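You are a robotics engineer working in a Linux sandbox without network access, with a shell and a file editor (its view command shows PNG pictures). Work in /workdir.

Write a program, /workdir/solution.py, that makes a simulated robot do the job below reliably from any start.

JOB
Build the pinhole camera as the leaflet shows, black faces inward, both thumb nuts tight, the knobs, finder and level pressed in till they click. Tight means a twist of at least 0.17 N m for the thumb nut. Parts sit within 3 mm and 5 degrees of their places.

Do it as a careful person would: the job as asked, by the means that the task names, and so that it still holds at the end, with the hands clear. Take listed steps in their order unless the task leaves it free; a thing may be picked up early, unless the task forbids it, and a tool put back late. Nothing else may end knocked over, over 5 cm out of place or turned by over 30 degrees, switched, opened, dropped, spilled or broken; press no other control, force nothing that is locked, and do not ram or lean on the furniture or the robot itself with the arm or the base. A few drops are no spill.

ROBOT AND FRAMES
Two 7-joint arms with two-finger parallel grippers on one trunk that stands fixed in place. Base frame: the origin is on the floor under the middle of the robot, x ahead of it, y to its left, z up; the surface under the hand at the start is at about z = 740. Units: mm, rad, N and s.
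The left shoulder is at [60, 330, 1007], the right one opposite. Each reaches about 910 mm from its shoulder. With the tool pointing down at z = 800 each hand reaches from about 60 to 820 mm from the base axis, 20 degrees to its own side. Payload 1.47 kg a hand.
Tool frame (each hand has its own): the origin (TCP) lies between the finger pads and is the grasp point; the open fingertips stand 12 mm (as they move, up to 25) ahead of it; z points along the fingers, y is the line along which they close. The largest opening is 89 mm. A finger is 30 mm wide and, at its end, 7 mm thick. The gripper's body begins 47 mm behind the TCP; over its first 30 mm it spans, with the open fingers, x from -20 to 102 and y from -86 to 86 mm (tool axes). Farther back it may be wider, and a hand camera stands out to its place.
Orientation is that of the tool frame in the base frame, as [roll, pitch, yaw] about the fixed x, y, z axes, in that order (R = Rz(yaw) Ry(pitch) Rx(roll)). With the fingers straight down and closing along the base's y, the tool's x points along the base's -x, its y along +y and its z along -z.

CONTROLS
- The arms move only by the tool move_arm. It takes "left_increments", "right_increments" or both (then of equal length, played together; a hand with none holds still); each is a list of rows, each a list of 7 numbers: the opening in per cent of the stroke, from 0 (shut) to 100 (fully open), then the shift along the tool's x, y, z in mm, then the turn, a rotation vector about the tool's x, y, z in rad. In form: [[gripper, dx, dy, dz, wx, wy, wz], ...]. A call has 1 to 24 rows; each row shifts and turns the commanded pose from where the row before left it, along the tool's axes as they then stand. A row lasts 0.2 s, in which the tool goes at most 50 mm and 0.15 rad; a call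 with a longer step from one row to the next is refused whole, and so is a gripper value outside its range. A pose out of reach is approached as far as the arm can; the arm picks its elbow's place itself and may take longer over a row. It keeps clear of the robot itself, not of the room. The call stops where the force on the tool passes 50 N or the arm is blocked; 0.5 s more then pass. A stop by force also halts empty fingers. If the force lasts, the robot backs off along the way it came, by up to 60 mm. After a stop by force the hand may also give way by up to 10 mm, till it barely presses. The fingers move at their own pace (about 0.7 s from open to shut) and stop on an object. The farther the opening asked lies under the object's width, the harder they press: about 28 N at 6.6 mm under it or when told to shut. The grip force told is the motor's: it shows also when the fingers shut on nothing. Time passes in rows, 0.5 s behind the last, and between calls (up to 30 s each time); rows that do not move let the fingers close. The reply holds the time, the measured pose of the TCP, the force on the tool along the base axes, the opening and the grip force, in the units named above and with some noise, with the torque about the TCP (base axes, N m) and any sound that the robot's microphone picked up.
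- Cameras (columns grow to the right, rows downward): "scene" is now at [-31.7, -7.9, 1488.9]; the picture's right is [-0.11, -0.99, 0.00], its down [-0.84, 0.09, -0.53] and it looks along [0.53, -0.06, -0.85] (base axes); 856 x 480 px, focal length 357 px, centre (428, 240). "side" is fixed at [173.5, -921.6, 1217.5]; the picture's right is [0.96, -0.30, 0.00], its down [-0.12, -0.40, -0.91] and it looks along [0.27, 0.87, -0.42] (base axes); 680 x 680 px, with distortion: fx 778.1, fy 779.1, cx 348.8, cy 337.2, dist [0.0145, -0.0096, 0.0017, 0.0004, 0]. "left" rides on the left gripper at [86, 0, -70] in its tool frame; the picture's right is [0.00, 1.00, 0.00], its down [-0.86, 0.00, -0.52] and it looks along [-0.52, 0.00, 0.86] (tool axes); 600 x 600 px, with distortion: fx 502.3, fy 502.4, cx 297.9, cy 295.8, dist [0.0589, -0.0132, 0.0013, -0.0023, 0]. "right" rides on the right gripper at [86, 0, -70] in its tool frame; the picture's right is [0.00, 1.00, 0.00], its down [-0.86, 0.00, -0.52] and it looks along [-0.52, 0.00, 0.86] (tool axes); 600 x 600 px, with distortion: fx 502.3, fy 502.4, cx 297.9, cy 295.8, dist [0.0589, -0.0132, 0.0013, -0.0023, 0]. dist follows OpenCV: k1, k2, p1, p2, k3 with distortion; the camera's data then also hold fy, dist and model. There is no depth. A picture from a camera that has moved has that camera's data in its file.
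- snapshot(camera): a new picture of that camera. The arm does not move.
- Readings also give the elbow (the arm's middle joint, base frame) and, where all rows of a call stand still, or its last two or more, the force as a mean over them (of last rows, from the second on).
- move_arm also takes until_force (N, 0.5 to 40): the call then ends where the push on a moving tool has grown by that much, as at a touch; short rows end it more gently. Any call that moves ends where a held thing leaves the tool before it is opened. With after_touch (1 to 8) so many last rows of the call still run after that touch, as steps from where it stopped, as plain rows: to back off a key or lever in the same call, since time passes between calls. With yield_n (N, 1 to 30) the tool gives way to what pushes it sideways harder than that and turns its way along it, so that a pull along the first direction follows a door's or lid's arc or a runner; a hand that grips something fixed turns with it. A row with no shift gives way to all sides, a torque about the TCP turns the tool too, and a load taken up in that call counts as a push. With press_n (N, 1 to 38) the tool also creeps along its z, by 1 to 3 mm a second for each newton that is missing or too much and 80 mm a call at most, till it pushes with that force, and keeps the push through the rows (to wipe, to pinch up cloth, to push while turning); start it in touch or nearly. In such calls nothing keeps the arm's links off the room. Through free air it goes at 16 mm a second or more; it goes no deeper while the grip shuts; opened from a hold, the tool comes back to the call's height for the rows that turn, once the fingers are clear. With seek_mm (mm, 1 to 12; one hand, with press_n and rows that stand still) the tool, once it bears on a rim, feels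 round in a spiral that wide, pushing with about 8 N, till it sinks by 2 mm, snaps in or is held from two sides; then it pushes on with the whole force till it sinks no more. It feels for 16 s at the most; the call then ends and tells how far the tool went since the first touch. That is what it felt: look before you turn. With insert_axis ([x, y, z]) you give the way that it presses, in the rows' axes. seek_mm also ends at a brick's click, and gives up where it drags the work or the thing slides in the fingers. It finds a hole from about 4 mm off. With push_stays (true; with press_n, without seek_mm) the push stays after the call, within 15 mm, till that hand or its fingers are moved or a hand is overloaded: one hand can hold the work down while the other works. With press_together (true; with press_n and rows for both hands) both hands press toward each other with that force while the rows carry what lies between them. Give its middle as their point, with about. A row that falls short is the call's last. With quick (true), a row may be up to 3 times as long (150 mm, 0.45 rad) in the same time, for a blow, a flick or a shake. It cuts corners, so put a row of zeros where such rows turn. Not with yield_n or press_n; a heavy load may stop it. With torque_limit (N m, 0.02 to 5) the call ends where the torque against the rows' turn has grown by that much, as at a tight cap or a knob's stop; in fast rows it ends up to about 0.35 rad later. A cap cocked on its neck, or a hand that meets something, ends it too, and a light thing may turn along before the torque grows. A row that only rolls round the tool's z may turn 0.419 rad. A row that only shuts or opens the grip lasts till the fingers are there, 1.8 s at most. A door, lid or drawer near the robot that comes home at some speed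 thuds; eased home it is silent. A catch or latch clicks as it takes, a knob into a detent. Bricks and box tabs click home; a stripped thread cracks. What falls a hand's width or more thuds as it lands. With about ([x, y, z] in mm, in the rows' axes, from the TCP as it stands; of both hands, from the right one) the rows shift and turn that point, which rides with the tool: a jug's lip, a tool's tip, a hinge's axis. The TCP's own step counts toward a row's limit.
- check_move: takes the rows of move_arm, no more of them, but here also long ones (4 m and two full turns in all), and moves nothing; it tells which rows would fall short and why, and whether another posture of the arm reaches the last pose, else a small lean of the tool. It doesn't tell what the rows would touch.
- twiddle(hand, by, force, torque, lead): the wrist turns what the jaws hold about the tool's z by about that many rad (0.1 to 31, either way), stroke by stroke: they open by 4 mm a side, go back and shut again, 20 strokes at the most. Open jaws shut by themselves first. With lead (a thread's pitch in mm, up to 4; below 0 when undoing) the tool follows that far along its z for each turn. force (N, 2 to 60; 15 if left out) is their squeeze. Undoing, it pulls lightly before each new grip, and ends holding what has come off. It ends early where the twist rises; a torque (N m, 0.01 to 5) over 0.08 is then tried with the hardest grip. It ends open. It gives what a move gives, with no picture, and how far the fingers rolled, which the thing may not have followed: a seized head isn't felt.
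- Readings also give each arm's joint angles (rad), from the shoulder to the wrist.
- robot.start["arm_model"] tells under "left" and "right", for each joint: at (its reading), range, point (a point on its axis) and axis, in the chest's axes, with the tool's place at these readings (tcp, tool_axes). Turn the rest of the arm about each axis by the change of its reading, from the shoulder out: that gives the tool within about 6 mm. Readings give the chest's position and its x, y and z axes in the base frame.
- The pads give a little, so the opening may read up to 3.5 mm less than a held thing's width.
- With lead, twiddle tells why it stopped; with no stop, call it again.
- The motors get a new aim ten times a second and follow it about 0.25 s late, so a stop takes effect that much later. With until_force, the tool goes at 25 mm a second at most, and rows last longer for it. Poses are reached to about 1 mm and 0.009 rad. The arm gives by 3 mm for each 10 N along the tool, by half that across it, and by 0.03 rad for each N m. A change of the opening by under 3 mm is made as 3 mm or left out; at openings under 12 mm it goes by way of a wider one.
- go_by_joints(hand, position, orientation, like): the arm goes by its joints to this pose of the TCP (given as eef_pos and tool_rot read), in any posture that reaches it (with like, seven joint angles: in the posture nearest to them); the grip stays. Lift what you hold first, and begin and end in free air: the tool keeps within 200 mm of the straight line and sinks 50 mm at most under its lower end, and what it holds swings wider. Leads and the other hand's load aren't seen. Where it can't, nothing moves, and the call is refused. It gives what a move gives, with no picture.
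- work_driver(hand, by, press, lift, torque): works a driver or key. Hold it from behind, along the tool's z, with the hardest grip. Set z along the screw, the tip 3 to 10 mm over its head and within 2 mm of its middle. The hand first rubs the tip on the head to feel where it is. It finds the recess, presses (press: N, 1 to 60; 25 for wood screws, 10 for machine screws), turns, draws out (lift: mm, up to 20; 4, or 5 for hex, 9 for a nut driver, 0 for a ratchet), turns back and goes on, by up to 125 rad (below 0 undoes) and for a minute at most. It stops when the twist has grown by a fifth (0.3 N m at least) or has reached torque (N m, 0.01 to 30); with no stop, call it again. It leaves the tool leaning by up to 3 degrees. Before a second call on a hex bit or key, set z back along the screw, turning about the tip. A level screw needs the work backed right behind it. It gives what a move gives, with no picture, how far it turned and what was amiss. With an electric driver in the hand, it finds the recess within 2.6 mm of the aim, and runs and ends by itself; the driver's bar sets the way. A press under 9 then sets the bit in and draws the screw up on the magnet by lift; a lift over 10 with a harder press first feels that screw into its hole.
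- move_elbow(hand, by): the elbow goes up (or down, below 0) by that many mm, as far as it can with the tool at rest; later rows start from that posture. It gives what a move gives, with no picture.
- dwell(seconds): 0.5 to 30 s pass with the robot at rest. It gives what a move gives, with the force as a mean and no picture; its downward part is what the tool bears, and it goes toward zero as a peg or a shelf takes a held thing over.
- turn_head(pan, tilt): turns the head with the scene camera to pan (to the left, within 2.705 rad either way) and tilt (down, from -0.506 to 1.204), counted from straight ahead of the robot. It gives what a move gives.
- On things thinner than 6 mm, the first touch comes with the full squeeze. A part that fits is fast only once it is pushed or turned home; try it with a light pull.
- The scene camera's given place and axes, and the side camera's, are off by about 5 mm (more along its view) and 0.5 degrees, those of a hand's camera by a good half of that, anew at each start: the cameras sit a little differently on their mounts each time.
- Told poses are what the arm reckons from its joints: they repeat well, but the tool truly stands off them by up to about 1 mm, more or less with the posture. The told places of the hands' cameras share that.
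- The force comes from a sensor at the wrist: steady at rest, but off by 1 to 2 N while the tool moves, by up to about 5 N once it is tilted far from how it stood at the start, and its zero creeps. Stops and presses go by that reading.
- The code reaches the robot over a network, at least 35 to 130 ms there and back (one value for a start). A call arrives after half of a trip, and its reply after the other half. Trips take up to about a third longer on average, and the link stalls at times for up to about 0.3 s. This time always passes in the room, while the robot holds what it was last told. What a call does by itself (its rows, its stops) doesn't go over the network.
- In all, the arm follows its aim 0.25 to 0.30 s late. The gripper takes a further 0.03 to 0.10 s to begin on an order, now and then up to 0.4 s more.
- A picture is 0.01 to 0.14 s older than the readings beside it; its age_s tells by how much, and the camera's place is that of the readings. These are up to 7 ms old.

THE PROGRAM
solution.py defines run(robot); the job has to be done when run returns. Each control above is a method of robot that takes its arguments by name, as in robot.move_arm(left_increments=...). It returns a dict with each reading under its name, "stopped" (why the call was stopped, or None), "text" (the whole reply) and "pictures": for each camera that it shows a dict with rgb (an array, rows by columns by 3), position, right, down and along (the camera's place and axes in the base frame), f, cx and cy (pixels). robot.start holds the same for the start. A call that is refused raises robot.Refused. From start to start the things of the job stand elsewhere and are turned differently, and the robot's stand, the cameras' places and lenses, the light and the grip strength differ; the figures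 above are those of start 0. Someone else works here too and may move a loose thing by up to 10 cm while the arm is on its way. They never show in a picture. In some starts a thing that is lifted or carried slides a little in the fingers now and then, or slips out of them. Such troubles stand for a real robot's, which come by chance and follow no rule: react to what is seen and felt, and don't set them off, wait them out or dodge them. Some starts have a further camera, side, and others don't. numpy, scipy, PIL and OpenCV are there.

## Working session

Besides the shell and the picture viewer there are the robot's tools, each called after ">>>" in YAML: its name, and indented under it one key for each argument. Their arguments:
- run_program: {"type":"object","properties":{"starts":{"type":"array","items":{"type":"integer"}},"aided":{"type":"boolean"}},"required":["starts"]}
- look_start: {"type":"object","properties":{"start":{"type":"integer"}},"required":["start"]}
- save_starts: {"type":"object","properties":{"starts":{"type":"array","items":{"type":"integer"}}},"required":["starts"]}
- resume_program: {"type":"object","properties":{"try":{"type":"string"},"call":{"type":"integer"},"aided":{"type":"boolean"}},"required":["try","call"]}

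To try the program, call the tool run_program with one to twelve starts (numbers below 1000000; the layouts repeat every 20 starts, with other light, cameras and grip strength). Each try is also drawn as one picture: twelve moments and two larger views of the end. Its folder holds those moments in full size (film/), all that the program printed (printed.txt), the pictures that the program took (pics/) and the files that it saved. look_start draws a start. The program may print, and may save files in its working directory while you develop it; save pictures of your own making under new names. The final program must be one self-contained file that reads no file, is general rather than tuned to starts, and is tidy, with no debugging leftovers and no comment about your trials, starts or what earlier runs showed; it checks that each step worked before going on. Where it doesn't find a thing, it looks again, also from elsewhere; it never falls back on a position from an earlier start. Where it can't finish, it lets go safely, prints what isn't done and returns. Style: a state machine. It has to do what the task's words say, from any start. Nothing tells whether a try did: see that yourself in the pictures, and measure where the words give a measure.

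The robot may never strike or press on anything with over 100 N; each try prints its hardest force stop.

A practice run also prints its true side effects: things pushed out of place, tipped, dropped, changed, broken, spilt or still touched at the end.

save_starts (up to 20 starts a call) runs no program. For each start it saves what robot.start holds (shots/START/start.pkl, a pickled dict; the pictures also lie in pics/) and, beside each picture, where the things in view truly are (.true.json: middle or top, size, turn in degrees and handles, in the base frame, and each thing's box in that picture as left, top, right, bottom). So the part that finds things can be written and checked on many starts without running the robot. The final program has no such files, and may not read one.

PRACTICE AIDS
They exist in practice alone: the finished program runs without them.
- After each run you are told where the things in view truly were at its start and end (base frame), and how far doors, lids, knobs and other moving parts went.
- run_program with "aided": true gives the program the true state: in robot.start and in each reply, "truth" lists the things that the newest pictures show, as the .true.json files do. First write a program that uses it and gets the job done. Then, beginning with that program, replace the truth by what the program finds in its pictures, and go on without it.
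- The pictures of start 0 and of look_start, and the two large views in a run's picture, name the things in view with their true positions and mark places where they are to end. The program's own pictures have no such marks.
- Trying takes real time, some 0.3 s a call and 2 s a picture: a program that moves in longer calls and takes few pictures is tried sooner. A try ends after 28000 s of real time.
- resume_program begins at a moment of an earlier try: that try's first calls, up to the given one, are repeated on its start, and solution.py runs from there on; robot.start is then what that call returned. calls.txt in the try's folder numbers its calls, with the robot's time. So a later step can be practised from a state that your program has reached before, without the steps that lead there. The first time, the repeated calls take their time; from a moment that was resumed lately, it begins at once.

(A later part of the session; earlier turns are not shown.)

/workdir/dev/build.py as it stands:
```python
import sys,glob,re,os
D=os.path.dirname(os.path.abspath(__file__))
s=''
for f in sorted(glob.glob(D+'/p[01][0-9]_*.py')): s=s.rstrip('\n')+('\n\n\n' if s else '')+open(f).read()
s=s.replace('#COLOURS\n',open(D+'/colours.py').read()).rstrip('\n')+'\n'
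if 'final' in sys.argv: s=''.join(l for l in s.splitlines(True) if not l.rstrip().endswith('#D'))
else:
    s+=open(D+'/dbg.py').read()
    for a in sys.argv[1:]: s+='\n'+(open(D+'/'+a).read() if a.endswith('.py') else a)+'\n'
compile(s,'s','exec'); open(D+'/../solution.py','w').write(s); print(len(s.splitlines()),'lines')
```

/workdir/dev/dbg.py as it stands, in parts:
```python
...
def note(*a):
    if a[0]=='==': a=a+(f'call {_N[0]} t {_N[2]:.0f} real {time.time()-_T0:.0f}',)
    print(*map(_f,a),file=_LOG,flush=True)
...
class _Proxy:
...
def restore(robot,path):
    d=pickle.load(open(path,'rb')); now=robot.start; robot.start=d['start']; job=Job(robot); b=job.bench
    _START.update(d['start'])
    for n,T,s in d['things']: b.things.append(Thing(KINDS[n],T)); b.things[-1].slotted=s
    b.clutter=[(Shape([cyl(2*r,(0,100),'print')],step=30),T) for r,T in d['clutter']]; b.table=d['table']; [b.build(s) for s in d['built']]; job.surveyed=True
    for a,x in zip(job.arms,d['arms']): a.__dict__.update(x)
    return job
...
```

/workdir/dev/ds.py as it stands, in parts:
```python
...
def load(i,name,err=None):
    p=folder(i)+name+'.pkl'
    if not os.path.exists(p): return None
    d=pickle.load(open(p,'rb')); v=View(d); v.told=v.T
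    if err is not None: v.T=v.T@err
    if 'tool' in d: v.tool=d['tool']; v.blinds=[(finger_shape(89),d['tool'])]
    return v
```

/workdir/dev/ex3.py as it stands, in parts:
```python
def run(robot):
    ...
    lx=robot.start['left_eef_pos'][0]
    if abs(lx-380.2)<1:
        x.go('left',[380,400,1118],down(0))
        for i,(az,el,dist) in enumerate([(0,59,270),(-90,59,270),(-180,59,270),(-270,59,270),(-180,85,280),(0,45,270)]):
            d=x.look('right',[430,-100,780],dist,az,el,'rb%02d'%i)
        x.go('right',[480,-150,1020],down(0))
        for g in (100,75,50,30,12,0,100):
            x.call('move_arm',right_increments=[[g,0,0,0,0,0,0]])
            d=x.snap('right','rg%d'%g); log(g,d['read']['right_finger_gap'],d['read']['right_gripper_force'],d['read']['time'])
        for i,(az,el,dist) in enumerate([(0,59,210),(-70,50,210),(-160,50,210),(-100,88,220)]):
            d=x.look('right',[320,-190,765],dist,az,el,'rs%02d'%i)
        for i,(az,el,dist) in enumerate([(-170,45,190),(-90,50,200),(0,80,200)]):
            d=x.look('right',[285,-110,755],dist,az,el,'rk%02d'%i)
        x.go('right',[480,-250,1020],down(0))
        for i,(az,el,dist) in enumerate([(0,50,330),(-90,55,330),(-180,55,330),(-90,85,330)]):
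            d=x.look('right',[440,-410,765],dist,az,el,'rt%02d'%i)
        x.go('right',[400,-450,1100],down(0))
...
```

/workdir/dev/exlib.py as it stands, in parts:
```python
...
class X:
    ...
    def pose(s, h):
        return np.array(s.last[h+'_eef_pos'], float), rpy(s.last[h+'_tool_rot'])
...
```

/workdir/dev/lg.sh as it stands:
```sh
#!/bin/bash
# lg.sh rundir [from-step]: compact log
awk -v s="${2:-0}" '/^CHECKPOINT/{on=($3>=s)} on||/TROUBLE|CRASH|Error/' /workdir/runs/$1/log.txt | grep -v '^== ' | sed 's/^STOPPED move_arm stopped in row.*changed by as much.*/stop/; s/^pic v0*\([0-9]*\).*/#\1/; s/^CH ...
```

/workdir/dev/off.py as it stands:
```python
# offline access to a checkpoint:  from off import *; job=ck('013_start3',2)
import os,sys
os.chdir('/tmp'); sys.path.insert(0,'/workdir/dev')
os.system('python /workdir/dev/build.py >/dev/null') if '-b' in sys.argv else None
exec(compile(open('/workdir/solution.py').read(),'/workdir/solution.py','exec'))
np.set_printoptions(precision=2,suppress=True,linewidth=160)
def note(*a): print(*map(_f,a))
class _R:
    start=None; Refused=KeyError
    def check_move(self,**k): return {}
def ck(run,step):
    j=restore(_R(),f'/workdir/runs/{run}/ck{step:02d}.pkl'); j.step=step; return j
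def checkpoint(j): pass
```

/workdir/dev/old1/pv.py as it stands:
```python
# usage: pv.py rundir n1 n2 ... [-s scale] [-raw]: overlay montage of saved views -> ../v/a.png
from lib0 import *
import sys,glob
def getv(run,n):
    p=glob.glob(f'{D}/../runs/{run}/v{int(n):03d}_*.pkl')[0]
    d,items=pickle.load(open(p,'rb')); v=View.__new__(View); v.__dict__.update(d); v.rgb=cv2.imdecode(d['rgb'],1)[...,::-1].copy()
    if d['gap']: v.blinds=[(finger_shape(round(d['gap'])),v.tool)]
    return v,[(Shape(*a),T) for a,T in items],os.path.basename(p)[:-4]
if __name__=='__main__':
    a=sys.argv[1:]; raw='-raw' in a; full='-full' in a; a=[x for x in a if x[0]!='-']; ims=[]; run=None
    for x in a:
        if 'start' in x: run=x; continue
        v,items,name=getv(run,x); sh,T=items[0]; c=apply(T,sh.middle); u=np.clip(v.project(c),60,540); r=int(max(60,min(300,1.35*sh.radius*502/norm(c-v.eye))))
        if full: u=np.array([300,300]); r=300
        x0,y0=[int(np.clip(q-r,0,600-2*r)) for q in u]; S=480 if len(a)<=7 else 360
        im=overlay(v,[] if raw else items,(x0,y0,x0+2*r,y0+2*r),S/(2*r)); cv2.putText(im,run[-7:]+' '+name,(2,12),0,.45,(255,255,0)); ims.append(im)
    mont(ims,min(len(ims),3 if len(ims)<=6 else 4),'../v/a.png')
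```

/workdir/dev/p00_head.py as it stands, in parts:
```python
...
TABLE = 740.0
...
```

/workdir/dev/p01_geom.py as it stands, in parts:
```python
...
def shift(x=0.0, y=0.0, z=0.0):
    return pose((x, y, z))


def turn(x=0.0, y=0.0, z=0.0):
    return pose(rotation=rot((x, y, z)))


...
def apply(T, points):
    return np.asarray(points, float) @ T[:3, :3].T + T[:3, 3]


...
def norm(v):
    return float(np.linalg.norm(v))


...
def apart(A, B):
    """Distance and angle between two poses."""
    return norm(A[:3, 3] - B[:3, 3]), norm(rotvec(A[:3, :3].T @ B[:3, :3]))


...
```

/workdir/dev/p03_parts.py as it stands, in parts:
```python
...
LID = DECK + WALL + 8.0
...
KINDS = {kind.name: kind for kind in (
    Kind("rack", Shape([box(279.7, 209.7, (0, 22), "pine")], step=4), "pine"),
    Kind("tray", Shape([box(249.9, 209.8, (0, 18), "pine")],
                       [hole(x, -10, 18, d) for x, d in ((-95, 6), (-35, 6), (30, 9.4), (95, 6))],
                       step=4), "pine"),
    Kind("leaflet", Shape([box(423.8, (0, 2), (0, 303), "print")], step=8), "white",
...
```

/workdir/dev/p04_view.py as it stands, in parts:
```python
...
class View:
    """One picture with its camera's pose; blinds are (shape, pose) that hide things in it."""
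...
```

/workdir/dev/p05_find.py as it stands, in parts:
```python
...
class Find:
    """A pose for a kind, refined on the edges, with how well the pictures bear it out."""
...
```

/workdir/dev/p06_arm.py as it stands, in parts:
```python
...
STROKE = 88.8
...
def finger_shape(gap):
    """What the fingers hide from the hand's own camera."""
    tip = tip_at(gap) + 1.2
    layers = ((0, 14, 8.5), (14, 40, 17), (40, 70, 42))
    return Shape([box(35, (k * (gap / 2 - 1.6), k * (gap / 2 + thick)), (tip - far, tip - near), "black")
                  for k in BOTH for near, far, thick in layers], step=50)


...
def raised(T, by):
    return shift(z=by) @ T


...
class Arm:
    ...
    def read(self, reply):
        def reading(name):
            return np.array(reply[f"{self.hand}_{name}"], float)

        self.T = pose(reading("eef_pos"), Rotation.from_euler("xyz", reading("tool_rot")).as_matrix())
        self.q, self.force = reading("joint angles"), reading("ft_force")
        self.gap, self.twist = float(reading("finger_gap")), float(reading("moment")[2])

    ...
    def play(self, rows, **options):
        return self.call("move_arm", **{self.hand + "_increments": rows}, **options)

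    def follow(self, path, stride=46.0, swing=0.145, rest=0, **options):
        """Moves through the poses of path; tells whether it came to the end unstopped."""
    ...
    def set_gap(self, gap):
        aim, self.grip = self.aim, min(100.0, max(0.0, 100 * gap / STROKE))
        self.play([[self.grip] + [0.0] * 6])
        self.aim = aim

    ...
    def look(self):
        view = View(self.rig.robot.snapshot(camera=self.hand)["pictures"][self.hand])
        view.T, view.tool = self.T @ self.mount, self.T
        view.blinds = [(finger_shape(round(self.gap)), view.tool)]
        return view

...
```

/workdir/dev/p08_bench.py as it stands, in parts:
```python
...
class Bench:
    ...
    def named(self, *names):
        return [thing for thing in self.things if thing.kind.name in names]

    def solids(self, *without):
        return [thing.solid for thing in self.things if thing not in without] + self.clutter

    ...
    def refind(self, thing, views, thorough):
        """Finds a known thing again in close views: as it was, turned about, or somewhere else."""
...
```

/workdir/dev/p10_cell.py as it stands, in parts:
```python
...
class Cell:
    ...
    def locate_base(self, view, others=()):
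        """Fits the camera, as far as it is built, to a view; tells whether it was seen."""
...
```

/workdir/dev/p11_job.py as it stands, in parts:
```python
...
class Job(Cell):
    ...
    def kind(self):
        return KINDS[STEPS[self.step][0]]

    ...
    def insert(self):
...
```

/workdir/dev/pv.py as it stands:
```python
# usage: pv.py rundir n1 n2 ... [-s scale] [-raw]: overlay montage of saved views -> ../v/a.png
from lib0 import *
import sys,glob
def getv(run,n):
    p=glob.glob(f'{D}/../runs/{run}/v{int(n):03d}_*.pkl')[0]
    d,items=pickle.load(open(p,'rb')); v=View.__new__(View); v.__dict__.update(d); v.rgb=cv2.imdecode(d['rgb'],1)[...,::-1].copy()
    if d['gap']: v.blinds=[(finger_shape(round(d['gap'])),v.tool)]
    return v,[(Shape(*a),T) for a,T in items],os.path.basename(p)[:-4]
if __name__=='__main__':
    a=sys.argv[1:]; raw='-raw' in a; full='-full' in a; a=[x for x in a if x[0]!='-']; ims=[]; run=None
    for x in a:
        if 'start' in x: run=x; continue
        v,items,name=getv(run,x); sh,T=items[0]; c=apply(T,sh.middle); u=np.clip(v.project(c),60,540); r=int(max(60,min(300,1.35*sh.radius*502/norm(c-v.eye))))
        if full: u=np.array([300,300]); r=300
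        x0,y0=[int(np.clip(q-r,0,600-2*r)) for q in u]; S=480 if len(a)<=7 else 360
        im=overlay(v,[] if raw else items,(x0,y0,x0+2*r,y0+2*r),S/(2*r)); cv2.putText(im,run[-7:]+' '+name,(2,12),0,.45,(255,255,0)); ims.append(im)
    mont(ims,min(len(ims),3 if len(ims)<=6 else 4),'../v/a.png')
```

```bash
cd /workdir/dev; ./lg.sh 018_start5 0 200; python pv.py 018_start5 $(ls ../runs/018_start5/v0* | tail -8 | sed 's/.*v0*\([0-9]*\)_.*/\1/')
```

```text
|CK step 12 thumb nut call 0|inspect thumb nut moved [-1.0 -1.2 0.0] 3.45 zz 1.00 merit 1.46 0.70 0.76 -1.12|#1|plan thumb nut  right 2.80 tip [0.0 0.0 4.0] tilts 0.01 0.00 gap 41 early 0.00|approach thumb nut moved [0.2 -0.3 -0.0] 1.19 zz 1.00 merit 1.58 0.79 0.80 -1.05|#2|gap 24.80 25 [-0.4 0.1 0.2]|load [-0.2 0.0 0.0] [-0.0 -0.1 -0.0] 0.70 115|loose [-0.5 -0.0 0.6] [-0.0 -0.9 -0.0] 0.74|base [-0.4 -0.1 0.0] -0.03 0.60|#3|load [0.0 -0.0 0.0] [-0.0 -0.1 -0.0] 0.71 114|base [-0.0 0.2 0.0] -0.09 0.62|#4|aligned [-0.0 0.3] [0.1 0.2 -0.1]|stop|lowered 5.68 [0.6 0.2] [-0.3 -0.4 0.6]|TEXT {'fingers rolled': 19.548, 'strokes': 7}|twiddled 2.68 37.40 2.97|TEXT {'fingers rolled': 15.533, 'strokes': 6}|twiddled -0.32 37.40 2.86|STOPPED twiddle the twist at the wrist rose to the torque asked for|TEXT {'fingers rolled': 2.304, 'strokes': 3}|twiddled -1.12 37.10 1.30|gripped -0.02 24.10 [-0.3 0.0 -0.9] 0.02 0.56|bearing -1.12 24.10 [-4.1 -4.5 13.9] -0.01 0.56|turned -2.02 24.10 [-4.0 -4.1 13.8] 0.00 0.58|turned -3.02 24.10 [-3.8 -4.5 14.9] 0.01 0.61|turned -3.32 24.10 [-4.1 -4.3 14.3] 0.02 0.64|turned -3.42 24.10 [-2.9 -3.9 14.5] 0.03 0.66|turned -3.42 24.10 [-4.5 -4.6 16.0] 0.03 0.69|turned -3.42 24.10 [-3.4 -4.5 15.6] 0.04 0.72|turned -3.52 24.10 [-3.0 -4.7 15.6] 0.02 0.75|turned -3.52 24.10 [-3.2 -4.5 15.2] 0.03 0.78|turned -3.52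 24.10 [-2.5 -4.0 15.8] 0.07 0.80|turned -3.62 24.10 [-2.3 -3.2 15.5] 0.08 0.83|turned -3.62 24.10 [-2.6 -3.7 15.3] 0.09 0.86|turned -3.62 24.10 [-2.8 -3.5 15.3] 0.09 0.89|turned -3.62 24.10 [-1.1 -2.5 13.6] 0.12 0.92|turned -3.62 24.10 [-2.2 -3.6 15.4] 0.10 0.94|turned -3.62 24.10 [-1.9 -2.3 14.9] 0.11 0.97|turned -3.62 24.10 [-2.3 -3.2 15.3] 0.11 1.00|turned -3.62 24.10 [-2.7 -3.2 15.2] 0.11 1.02|turned -3.62 24.10 [-1.3 -2.1 13.7] 0.13 1.05|turned -3.52 24.10 [-2.0 -3.1 15.2] 0.13 1.07|turned -3.62 24.10 [-1.5 -3.3 15.2] 0.13 1.11|turned -3.62 24.10 [-2.1 -3.5 15.0] 0.13 1.13|turned -3.62 24.10 [-2.2 -2.8 15.0] 0.14 1.16|turned -3.62 24.10 [-2.0 -3.0 15.1] 0.14 1.19|turned -3.62 24.10 [-1.5 -3.1 14.9] 0.16 1.22|turned -3.62 24.10 [-1.7 -3.0 14.7] 0.17 1.24|turned -3.62 24.10 [-1.7 -2.5 15.0] 0.17 1.27|turned -3.62 24.10 [-2.3 -3.5 15.4] 0.16 1.30|turned -3.62 24.10 [-1.8 -3.0 15.1] 0.18 1.32|turned -3.62 24.10 [-1.9 -3.1 15.1] 0.19 1.35|turned -3.62 24.10 [-2.5 -3.9 15.1] 0.15 1.38|base [-0.7 1.5 0.0] -1.35 0.46|base moved [-0.4 1.4 0.0] 0.65|verify [0.4 0.1 0.4] [0.5 0.1 -0.0] 0.77 170|#5
CK step 13 thumb nut call 62|inspect thumb nut moved [-1.0 -0.2 0.0] 30.87 zz 1.00 merit 1.65 0.77 0.88 -1.18|#6|plan thumb nut  right 2.57 tip [0.0 0.0 4.0] tilts 0.03 0.00 gap 41 early 0.00|approach thumb nut moved [0.3 0.3 0.0] 6.35 zz 1.00 merit 1.49 0.78 0.70 -0.99|#7|gap 24.80 25 [-0.4 0.5 0.6]|load [-0.5 0.0 0.0] [0.0 0.0 -0.0] 0.65 115|loose [-0.8 0.1 0.5] [0.0 -0.4 -0.0] 0.67|base [0.2 0.7 0.0] -0.06 0.59|#8|load [0.0 0.0 0.0] [0.0 -0.0 -0.0] 0.65 115|base [-0.0 0.2 0.0] -0.00 0.55|#9|aligned [-0.5 0.7] [-0.1 0.3 -0.0]|stop|lowered 5.98 [-0.6 0.1] [0.0 0.4 0.8]|TEXT {'fingers rolled': 16.755, 'strokes': 6}|twiddled 3.68 37.40 2.82|TEXT {'fingers rolled': 15.533, 'strokes':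 6}|twiddled 2.38 37.40 2.68|STOPPED twiddle the twist at the wrist rose to the torque asked for|TEXT {'fingers rolled': 4.939, 'strokes': 4}|twiddled 1.58 37.40 0.70|gripped 1.28 24.10 [-4.0 -7.4 8.8] -0.02 -0.06|bearing -1.42 24.10 [-3.1 -5.6 13.4] 0.02 -0.06|turned -2.52 24.10 [-3.2 -6.1 13.1] 0.02 -0.03|turned -3.02 24.10 [-2.2 -6.3 14.2] 0.04 -0.00|turned -3.42 24.10 [-2.6 -7.2 14.7] 0.06 0.03|turned -3.52 24.10 [-3.5 -7.0 16.9] 0.06 0.07|turned -3.42 24.10 [-2.3 -6.3 14.8] 0.12 0.09|turned -3.42 24.10 [-3.3 -5.9 14.6] 0.08 0.12|turned -3.52 24.10 [-2.8 -5.9 14.4] 0.07 0.15|turned -3.42 24.10 [-2.9 -5.9 14.5] 0.09 0.17|turned -3.42 24.10 [-0.8 -5.5 14.2] 0.09 0.20|turned -3.52 24.10 [-0.8 -6.0 14.1] 0.10 0.23|turned -3.52 24.10 [-1.1 -6.3 15.6] 0.09 0.26|turned -3.52 24.10 [-0.7 -6.0 13.6] 0.09 0.29|turned -3.52 24.10 [-0.7 -5.3 13.8] 0.09 0.32|turned -3.62 24.10 [-2.1 -6.5 15.5] 0.09 0.35|turned -3.62 24.10 [-2.0 -6.0 15.8] 0.10 0.38|turned -3.62 24.10 [-1.2 -5.9 14.1] 0.10 0.41|turned -3.62 24.10 [-2.2 -8.5 16.3] 0.10 0.44|turned -3.62 24.10 [-1.0 -6.2 13.8] 0.10 0.46|turned -3.62 24.10 [-1.5 -7.7 14.8] 0.10 0.49|turned -3.62 24.10 [-1.5 -7.2 14.6] 0.13 0.53|turned -3.62 24.10 [-1.6 -7.4 14.5] 0.12 0.55|turned -3.72 24.10 [-2.1 -7.6 14.4] 0.12 0.58|turned -3.72 24.10 [-2.1 -7.1 14.5] 0.12 0.61|turned -3.72 24.10 [-1.6 -7.4 15.0] 0.13 0.64|turned -3.72 24.10 [-2.2 -8.2 16.7] 0.12 0.67|turned -3.72 24.10 [0.9 -7.1 14.1] 0.13 0.70|turned -3.72 24.10 [0.6 -6.9 14.0] 0.13 0.72|turned -3.82 24.10 [0.2 -7.0 14.1] 0.16 0.75|turned -3.92 24.10 [-0.7 -9.0 14.9] 0.12 0.79|turned -3.92 24.10 [-2.3 -9.6 15.1] 0.19 0.81|base [-0.7 0.0 0.0] -0.69 0.51|verify [-0.1 -0.3 -0.2] [0.6 -0.1 0.0] 0.77 170|#10
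CK step 14 knob call 130|inspect knob moved [-2.1 -0.2 1.7] 12.27 zz 0.03 merit 1.47 0.88 0.59 -0.61|#11|plan knob  left 7.29 tip [3.8 0.0 11.5] tilts 28.03 60.00 gap 40.40 early 4.00|approach knob moved [-1.4 -0.7 -0.1] 0.48 zz 0.04 merit 1.60 0.87 0.73 -0.67|#12|gap 23.80 24.40 [0.7 -0.2 0.7]|load [-0.2 -0.1 -0.0] [0.0 -0.2 -0.0] 0.77 78|loose [0.5 -0.1 -0.3] [0.0 -1.4 -0.0] 0.86|base [0.5 -0.8 0.0] 0.23 0.83|host [0.0 -0.0 -0.0] -0.00 0.95|#13|load [-0.0 -0.0 -0.0] [0.0 -0.0 -0.0] 0.87 78|base [-0.3 0.1 -0.0] -0.31 0.65|host [0.1 -0.3 -0.0] 0.10 0.65|#14|aligned [0.2 0.2] [0.0 -0.1 0.0]|lowered 3.30 [0.1 0.2] [-0.1 -0.9 -0.2]|stop|touch 15.27|pressed 15.97 [-4.9 2.8 28.4]|base [-0.0 0.0 0.0] 0.19 0.60|verify [0.4 0.8 -2.7] [-0.4 -1.6 0.0] 0.76 122|#15
CK step 15 knob call 162|inspect knob moved [-0.9 -0.3 0.7] 2.21 zz -0.02 merit 1.52 0.96 0.56 -0.75|#16|plan knob  left 7.93 tip [0.6 0.0 8.4] tilts 46.39 45.00 gap 40.40 early 4.00|no route left [316.1 -257.0 799.1]|TROUBLE no way to the part|
```

View /workdir/v/a.png

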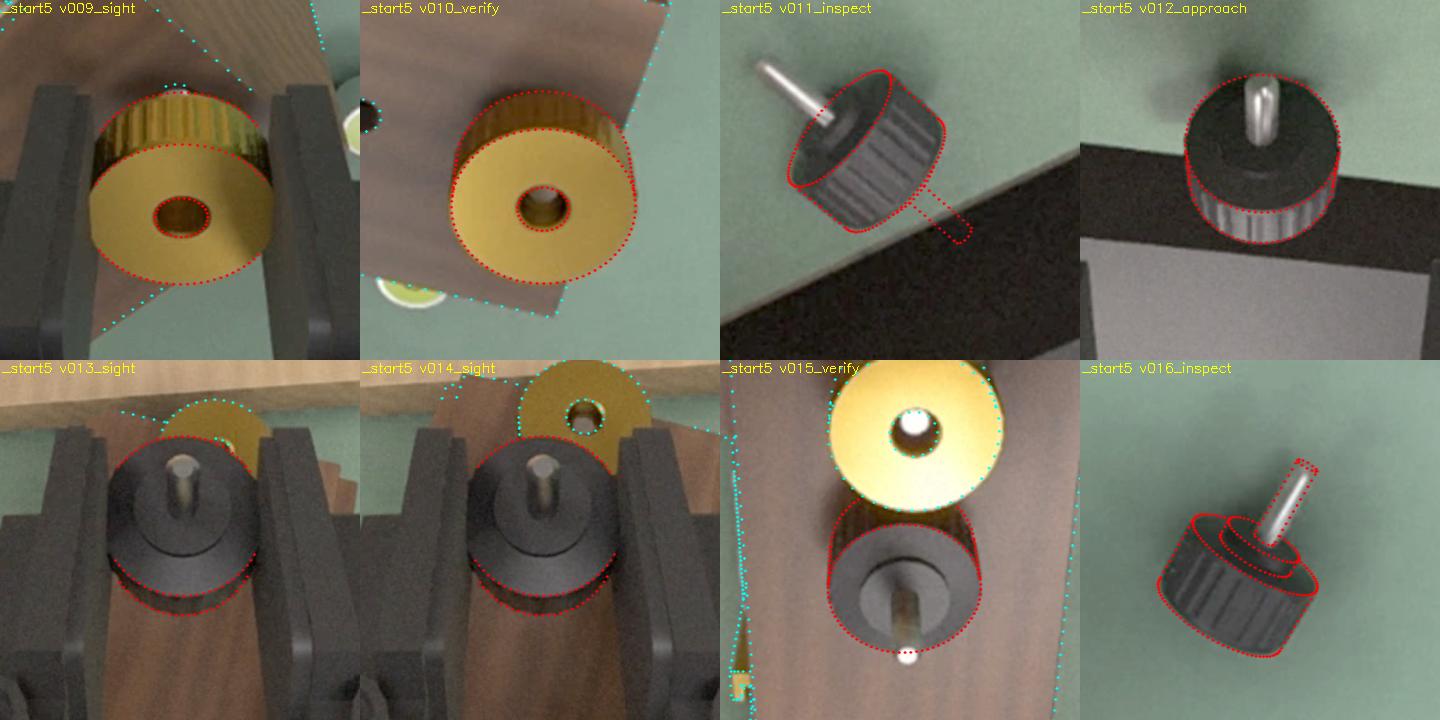

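```bash
cd /workdir/dev; grep -n twiddle ../runs/018_start5/calls.txt | cut -c1-200; sed -n 348,358p ../runs/018_start5/calls.txt | cut -c1-200; cat > /tmp/k2.py <<'E'
import sys; sys.path.insert(0,'/workdir/dev')
from off import *
import pv
j=ck('018_start5',14); b=j.bench
d,items=pickle.load(open('/workdir/runs/018_start5/v011_inspect.pkl','rb'))
v=View.__new__(View); v.__dict__.update(d); v.rgb=cv2.imdecode(d['rgb'],1)[...,::-1].copy(); v.blinds=[(finger_shape(round(d['gap'])),v.tool)]
T=items[0][1]
th=min(b.named('knob'),key=lambda t:norm(t.middle-T[:3,3])); kind=th.kind
rd=[b.read(v,th)]
c=apply(T,kind.shape.centroid); print(kind.shape.centroid)
for U in (T,pose(c)@turn(z=math.pi)@pose(-c)@T):
    f=Find(kind,U,rd,b.solids(th)); print(f.merit,f.purity,f.support,f.halo,f.gain,f.area,f.samples,apart(f.T,U))
f=b.refind(th,[v],True); print(f.T[:3,2],T[:3,2])
E
python /tmp/k2.py
```

```text
351:351 540.5 s twiddle
352:352 602.2 s twiddle
353:353 625.8 s twiddle
417:417 762.9 s twiddle
418:418 824.7 s twiddle
419:419 860.5 s twiddle
348 474.3 s snapshot
349 475.4 s move_arm
350 477.7 s move_arm
351 540.5 s twiddle
352 602.2 s twiddle
353 625.8 s twiddle
354 626.8 s move_arm
355 627.8 s move_arm
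356 628.8 s move_arm
357 630.5 s move_arm
358 632.1 s move_arm
[-0.   -0.    7.35]
1.4956160967572947 0.8958994111563462 0.5997166856009486 -0.6596130431772048 2747.8235994922447 3067.1117374054325 182 (0.842887236256793, 0.03552272935682123)
0.9213773663467778 0.6373268492448536 0.3140881986266814 -0.34993719745873786 1750.1842540666744 2746.13293970026 230 (0.6337915116731931, 0.20560030445949884)
[0.97 0.24 0.04] [0.97 0.25 0.03]
```

```bash
cd /workdir/dev; cat > x1.py <<'E'
def run(robot):
    now=dict(robot.start); robot=_Proxy(robot)
    job=restore(robot,'/workdir/runs/018_start5/ck12.pkl'); job.step=12
    for a in job.arms: a.read(now); a.aim=a.T
    arm=job.arms[1]; arm.grip=100*37/STROKE
    def rep(tag,r): note(tag,arm.T[2,3],arm.gap,r['right_gripper_force'],arm.force,'Mz',arm.twist,'q7',arm.q[6])
    def base():
        b=job.bench.base; nut=(KINDS['thumb nut'].shape,shift(*arm.T[:2,3],TABLE+LID)); job.locate_base(arm.look(),[nut])
    arm.follow([raised(arm.aim,2.0)@turn(z=-2.0)],swing=0.4); base()
    arm.set_gap(0); arm.set_gap(0); rep('grip',arm.play([[0.0]*7]*3)); base()
    for k in range(16):
        rep('free',arm.play([[0.0]*6+[0.05]]*2+[[0.0]*7]*3))
        if k%2: base()
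    for k in range(3): rep('rest',arm.play([[0.0]*7]*3))
    for k in range(12):
        rep('p7',arm.play([[0.0]*6+[0.05]]*2+[[0.0]*7]*3,press_n=7,push_stays=True))
        if k%2: base()
    arm.follow([raised(arm.aim,1.5)])
    for k in range(8):
        rep('back',arm.play([[0.0]*6+[-0.03]]*2+[[0.0]*7]*3))
        if k%2: base()
    arm.set_gap(40)
E
python build.py x1.py
```

```text
2245 lines
```

>>> resume_program:
  try: "018_start5"
  call: 353

```text
start 5: the program ran to its end; ended at 703 s after 65 calls; force stops 0; side effects: none; picture: runs/019_start5/film.png
truly, at the start (base frame, mm): camera base middle [426.0, 107.0, 790.0], turned -100.0 degrees; end block middle [597.0, 249.0, 775.0], turned 34.0 degrees; light baffle middle [292.0, 460.0, 778.0], turned 7.0 degrees; film roller middle [455.0, -175.0, 790.0], turned -89.0 degrees; end block middle [534.0, 119.0, 775.0], turned -97.0 degrees; light baffle middle [301.0, 381.0, 778.0], turned 7.0 degrees; film roller middle [457.0, -235.0, 790.0], turned -89.0 degrees; film roll middle [612.0, 73.0, 772.0], turned 7.0 degrees; empty spool middle [314.0, 272.0, 794.0], turned -83.0 degrees; front panel middle [377.0, 425.0, 779.0], turned -83.0 degrees; window panel middle [451.0, 434.0, 779.0], turned -83.0 degrees; pinhole plate middle [393.0, 281.0, 778.0], turned -83.0 degrees; sliding shutter middle [467.0, 290.0, 792.0], turned -83.0 degrees; top plate middle [597.0, -136.0, 772.0], turned -89.0 degrees; thumb nut middle [297.0, -149.0, 747.0], turned -148.0 degrees; thumb nut middle [319.0, -319.0, 747.0], turned 85.0 degrees
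truly, at the end (base frame, mm): camera base middle [420.0, 111.0, 790.0], turned -103.0 degrees; end block middle [402.0, 33.0, 789.0], turned -103.0 degrees; end block middle [438.0, 188.0, 789.0], turned 77.0 degrees; front panel middle [396.0, 116.0, 789.0], turned -103.0 degrees; window panel middle [444.0, 105.0, 789.0], turned 77.0 degrees; sliding shutter middle [467.0, 290.0, 792.0], turned -83.0 degrees; top plate middle [420.0, 111.0, 828.0], turned -103.0 degrees; thumb nut middle [438.0, 189.0, 839.0], turned -176.0 degrees; thumb nut middle [319.0, -319.0, 747.0], turned 85.0 degrees; winding knob middle [233.0, 189.0, 752.0], turned -165.0 degrees; winding knob middle [375.0, -256.0, 752.0], turned -179.0 degrees; frame finder middle [226.0, 22.0, 749.0], turned 88.0 degrees; bubble level middle [328.0, 56.0, 749.0], turned 46.0 degrees; panel holder middle [377.0, 375.0, 751.0], turned -83.0 degrees; camera leaflet middle [772.0, 63.0, 873.0], turned -93.0 degrees; fittings holder middle [529.0, -138.0, 758.0], turned -89.0 degrees
```

```bash
cat /workdir/runs/019_start5/log.txt | cut -c1-160
```

```text
base [-1.2 1.5 0.0] -0.04 0.73
grip 861.90 24.80 28.30 [1.4 0.8 0.2] Mz 0.01 q7 -0.55
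base [0.2 0.0 0.0] 0.05 0.66
free 862.00 24.80 28.10 [2.1 1.2 0.4] Mz 0.06 q7 -0.46
free 861.90 24.80 27.70 [0.7 0.2 0.1] Mz 0.06 q7 -0.37
base [-0.1 -0.0 0.0] 0.11 0.62
free 861.80 24.80 28.30 [0.2 -0.1 0.4] Mz 0.11 q7 -0.28
free 861.80 24.80 27.90 [0.1 0.1 0.3] Mz 0.13 q7 -0.18
base [-0.3 0.1 0.0] -0.15 0.66
free 861.80 24.80 27.90 [0.2 0.4 0.3] Mz 0.08 q7 -0.09
free 861.70 24.80 28.00 [0.0 0.2 0.1] Mz 0.08 q7 -0.00
base [-0.3 0.2 0.0] -0.26 0.71
free 861.70 24.50 27.60 [-0.8 0.2 0.3] Mz -0.02 q7 0.09
free 861.70 24.10 28.00 [-0.4 0.1 0.5] Mz 0.12 q7 0.18
base [0.3 -0.2 0.0] 0.53 0.68
free 861.70 24.50 27.90 [-0.3 0.3 0.4] Mz 0.17 q7 0.27
free 861.60 24.80 27.70 [-0.1 0.4 0.5] Mz 0.11 q7 0.36
base [0.4 0.1 0.0] 0.00 0.55
free 861.60 24.80 27.70 [-0.3 0.2 0.3] Mz 0.08 q7 0.46
free 861.50 24.80 27.60 [-0.6 0.8 0.3] Mz 0.09 q7 0.55
base [-0.6 0.1 0.0] -0.42 0.51
free 861.50 24.50 27.50 [-0.4 -0.3 0.6] Mz 0.00 q7 0.65
free 861.40 24.10 28.20 [-0.6 0.2 0.8] Mz 0.14 q7 0.74
base [0.0 -0.1 0.0] 0.19 0.51
free 861.40 24.50 27.90 [-0.2 0.0 0.3] Mz 0.20 q7 0.83
free 861.10 24.80 28.10 [-0.5 -0.1 0.1] Mz 0.13 q7 0.93
base [0.3 -0.1 0.0] 0.30 0.57
rest 861.10 24.80 28.10 [-0.5 0.3 0.3] Mz 0.07 q7 0.93
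rest 861.10 24.80 28.60 [-1.0 -0.2 0.3] Mz 0.10 q7 0.93
rest 861.10 24.80 28.20 [-0.2 0.1 0.1] Mz 0.05 q7 0.93
p7 861.00 24.80 27.90 [-1.8 -2.1 7.3] Mz 0.09 q7 1.02
p7 860.50 24.80 28.30 [-1.8 -2.8 6.9] Mz 0.05 q7 1.11
base [-0.0 0.1 0.0] 0.07 0.58
p7 860.00 24.50 27.70 [-0.5 -1.6 5.9] Mz 0.06 q7 1.20
p7 859.50 24.50 28.20 [-0.3 -1.2 6.2] Mz 0.17 q7 1.30
base [-0.7 0.8 0.0] -0.57 0.58
p7 858.90 24.80 28.00 [-0.9 -2.9 7.7] Mz 0.08 q7 1.39
p7 858.10 24.80 28.10 [-2.1 -2.6 7.3] Mz 0.04 q7 1.48
base [-0.2 0.2 0.0] -0.34 0.47
base moved [0.4 -0.0 0.0] 0.60
p7 857.30 24.80 27.30 [0.2 -1.1 6.2] Mz 0.11 q7 1.57
p7 857.20 24.50 27.40 [-0.9 -3.4 7.2] Mz 0.07 q7 1.67
base [-0.6 0.6 0.0] -0.21 0.51
p7 857.20 24.10 28.10 [-1.0 -3.4 7.2] Mz 0.16 q7 1.75
p7 857.20 24.50 28.00 [1.1 -0.8 4.9] Mz 0.24 q7 1.84
base [-1.2 0.4 0.0] -1.22 0.49
p7 857.20 24.50 27.80 [-1.4 -2.6 7.2] Mz 0.23 q7 1.94
p7 857.20 24.50 28.30 [-1.6 -2.5 7.2] Mz 0.27 q7 2.03
base [-0.9 -0.3 -0.0] -0.84 0.29
back 857.10 24.50 28.00 [-1.3 -0.9 6.0] Mz -0.10 q7 1.98
back 857.10 24.10 28.40 [-0.8 1.1 5.4] Mz -0.21 q7 1.93
base [-0.9 -0.6 0.0] -0.60 0.31
back 857.10 24.50 28.50 [-0.7 0.4 5.4] Mz -0.24 q7 1.88
back 857.10 24.50 27.50 [-0.6 0.8 5.4] Mz -0.22 q7 1.82
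base [-0.8 -0.7 0.0] -0.65 0.26
back 857.10 24.50 27.80 [-0.9 0.4 5.3] Mz -0.21 q7 1.77
back 857.10 24.50 27.90 [-0.3 0.7 4.8] Mz -0.19 q7 1.71
base [-0.4 -0.4 0.0] -0.31 0.27
back 857.10 24.50 27.90 [-0.9 0.8 5.3] Mz -0.18 q7 1.66
back 857.10 24.50 28.00 [0.2 0.9 5.1] Mz -0.18 q7 1.60
base [-0.8 -0.7 0.0] -0.74 0.29
```

```bash
cd /workdir/dev; export OMP_NUM_THREADS=1; grep -h '^gap' ../runs/017_start[35]/log.txt | cut -c1-18 | tr '\n' ';'; echo; grep -h '^fingers' ../runs/017_start[35]/log.txt | cut -c1-60; grep -h '^verify' ../runs/017_start3/log.txt;  grep -h '^approach\|^inspect' ../runs/017_start[135]/log.txt | awk '{print $1,$2,$3,$(NF-3),$(NF-2),$(NF-1),$NF}' | sed 's/moved //; s/approach/a/; s/inspect/i/' | tr '\n' ';'; ./lg.sh 017_start1 0 | cut -c1-1500;  python pv.py 017_start1 $(ls ../runs/017_start1/v0*appr* | tail -4 | sed 's/.*v0*\([0-9]*\)_.*/\1/') -full
```

```text
gap 9.50 10.50 [0.;gap 10.40 10.50 [0;gap 8.00 8 [0.0 0.;gap 8.00 8 [0.5 0.;gap 23.60 25 [-0.1;gap 24.00 25 [-0.5;gap 66.00 66 [-0.1;gap 66.00 66 [-0.2;gap 18.00 18 [-0.4;gap 6.00 6 [0.0 0.;gap 2.70 2.50 [-0.;gap 55.90 56 [-0.1;gap 24.50 25 [-0.2;gap 24.80 25 [-0.5;gap 10.40 10.50 [-;gap 10.40 10.50 [0;gap 7.90 8 [0.1 -0;gap 7.90 8 [0.1 -0;gap 24.50 25 [0.2 ;gap 24.10 25 [-0.1;gap 65.90 66 [-0.1;gap 65.90 66 [0.0 ;gap 18.00 18 [0.0 ;gap 6.10 6 [0.3 0.;gap 2.90 2.50 [-0.;gap 56.20 56 [-0.3;gap 24.50 25 [-0.3;gap 24.80 25 [-0.5;gap 24.10 24.40 [0;
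fingers 0.00 [0.4 -0.3 -2.3] [86.8 0.0 -71.8] [492.5 -31.5 7
fingers 0.00 [-0.4 0.9 -1.7] [84.2 0.2 -70.9] [493.3 -31.1 7
fingers 0.00 [-1.9 -0.0 0.5] [88.5 -2.1 -71.0] [426.0 106.0 
fingers 0.00 [0.0 0.3 -2.2] [84.6 -1.5 -70.9] [426.4 106.8 7
verify [-0.5 0.1 -0.7] [0.1 -0.5 -0.0] 0.88 129
verify [-0.2 -0.4 -0.4] [-0.0 -0.4 0.0] 0.86 129
verify [0.0 0.6 0.4] [-0.1 -0.1 -0.3] 0.94 64
verify [0.1 0.6 0.4] [-0.1 0.1 0.0] 0.93 65
verify [-0.2 -0.1 2.0] [-0.5 1.4 -0.0] 0.70 223
verify [0.1 0.2 0.6] [-0.1 -0.1 0.0] 0.83 215
verify [-0.2 0.0 -0.4] [-0.0 -0.2 -0.0] 0.73 226
verify [0.4 0.1 0.8] [0.1 -0.3 -0.3] 0.61 602
verify [0.9 -0.3 0.1] [-0.4 -0.0 0.0] 0.73 569
verify [-0.4 -0.1 0.7] [0.1 0.7 -0.2] 0.96 292
verify [-0.1 -0.1 1.1] [0.3 -0.1 -0.1] 0.68 58
verify [-0.4 -0.3 1.0] [0.2 0.4 -0.3] 0.88 270
verify [0.3 -0.1 -0.8] [0.3 -0.2 0.0] 0.21 170
verify [0.1 -0.4 -0.4] [0.3 -0.4 0.0] 0.81 170
a roller 1.49 0.56 0.94 -1.06;a roller 0.74 0.13 0.69 -0.28;a roller 0.79 0.16 0.76 -0.19;a baffle 1.68 0.93 0.75 -1.33;a baffle 1.71 0.93 0.78 -1.29;i film roll 1.59 0.88 0.71 -1.20;a film roll 1.63 0.92 0.71 -1.18;a spool 1.78 0.96 0.82 -1.26;i end block 1.54 0.73 0.81 -1.02;a end block 1.71 0.80 0.91 -0.81;i end block 1.74 0.86 0.88 -1.28;a end block 1.62 0.91 0.71 -1.35;i front panel 1.57 0.79 0.78 -0.64;a front panel 1.67 0.95 0.80 -0.27;i window panel 1.98 1.00 0.98 -0.76;a window panel 1.94 0.97 0.97 -0.68;a pinhole plate 1.34 0.82 0.74 -0.02;i top plate 1.77 0.92 0.85 -0.52;a top plate 1.69 0.88 0.81 -0.42;i thumb nut 1.65 0.79 0.86 -1.17;a thumb nut 1.66 0.83 0.82 -1.00;i thumb nut 1.67 0.85 0.81 -1.19;a thumb nut 1.58 0.80 0.79 -1.01;i knob 1.48 0.87 0.60 -0.54;a roller 0.65 -0.04 0.68 -0.41;a roller 0.76 0.14 0.68 -0.30;a baffle 1.68 0.93 0.75 -1.43;a baffle 1.62 0.93 0.69 -1.00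;i film roll 1.54 0.85 0.69 -1.19;a film roll 1.54 0.89 0.65 -1.42;a spool 1.59 0.83 0.75 -1.27;i end block 1.53 0.82 0.72 -0.81;a end block 1.79 0.87 0.92 -0.90;i end block 1.71 0.87 0.84 -1.15;a end block 1.68 0.89 0.79 -0.85;i front panel 1.18 0.47 0.71 -0.89;a front panel 1.46 0.69 0.77 -0.94;i window panel 1.43 0.53 0.90 -0.83;a window panel 0.41 -0.07 0.89 0.29;a pinhole plate 1.43 0.82 0.79 -0.09;i top plate 1.66 0.89 0.77 -0.56;a top plate 1.66 0.90 0.77 -0.37;i thumb nut 1.47 0.70 0.76 -1.06;a thumb nut 1.58 0.78 0.80 -1.01;i thumb nut 1.64 0.77 0.87 -1.13;a thumb nut 1.61 0.84 0.77 -0.97;i knob 1.48 0.88 0.60 -0.60;a knob 1.58 0.88 0.71 -0.52;i knob 1.49 0.95 0.54 -0.75;|CK step 0 roller call 45|plan roller  right 1.49 tip [0.0 0.0 43.0] tilts 0.00 0.00 gap 26.50 early 0.00|approach roller moved [-108.0 -42.6 -18.0] 94.01 zz 1.00 merit 1.49 0.56 0.94 -1.06|#1|TROUBLE no way to take the roller|
```

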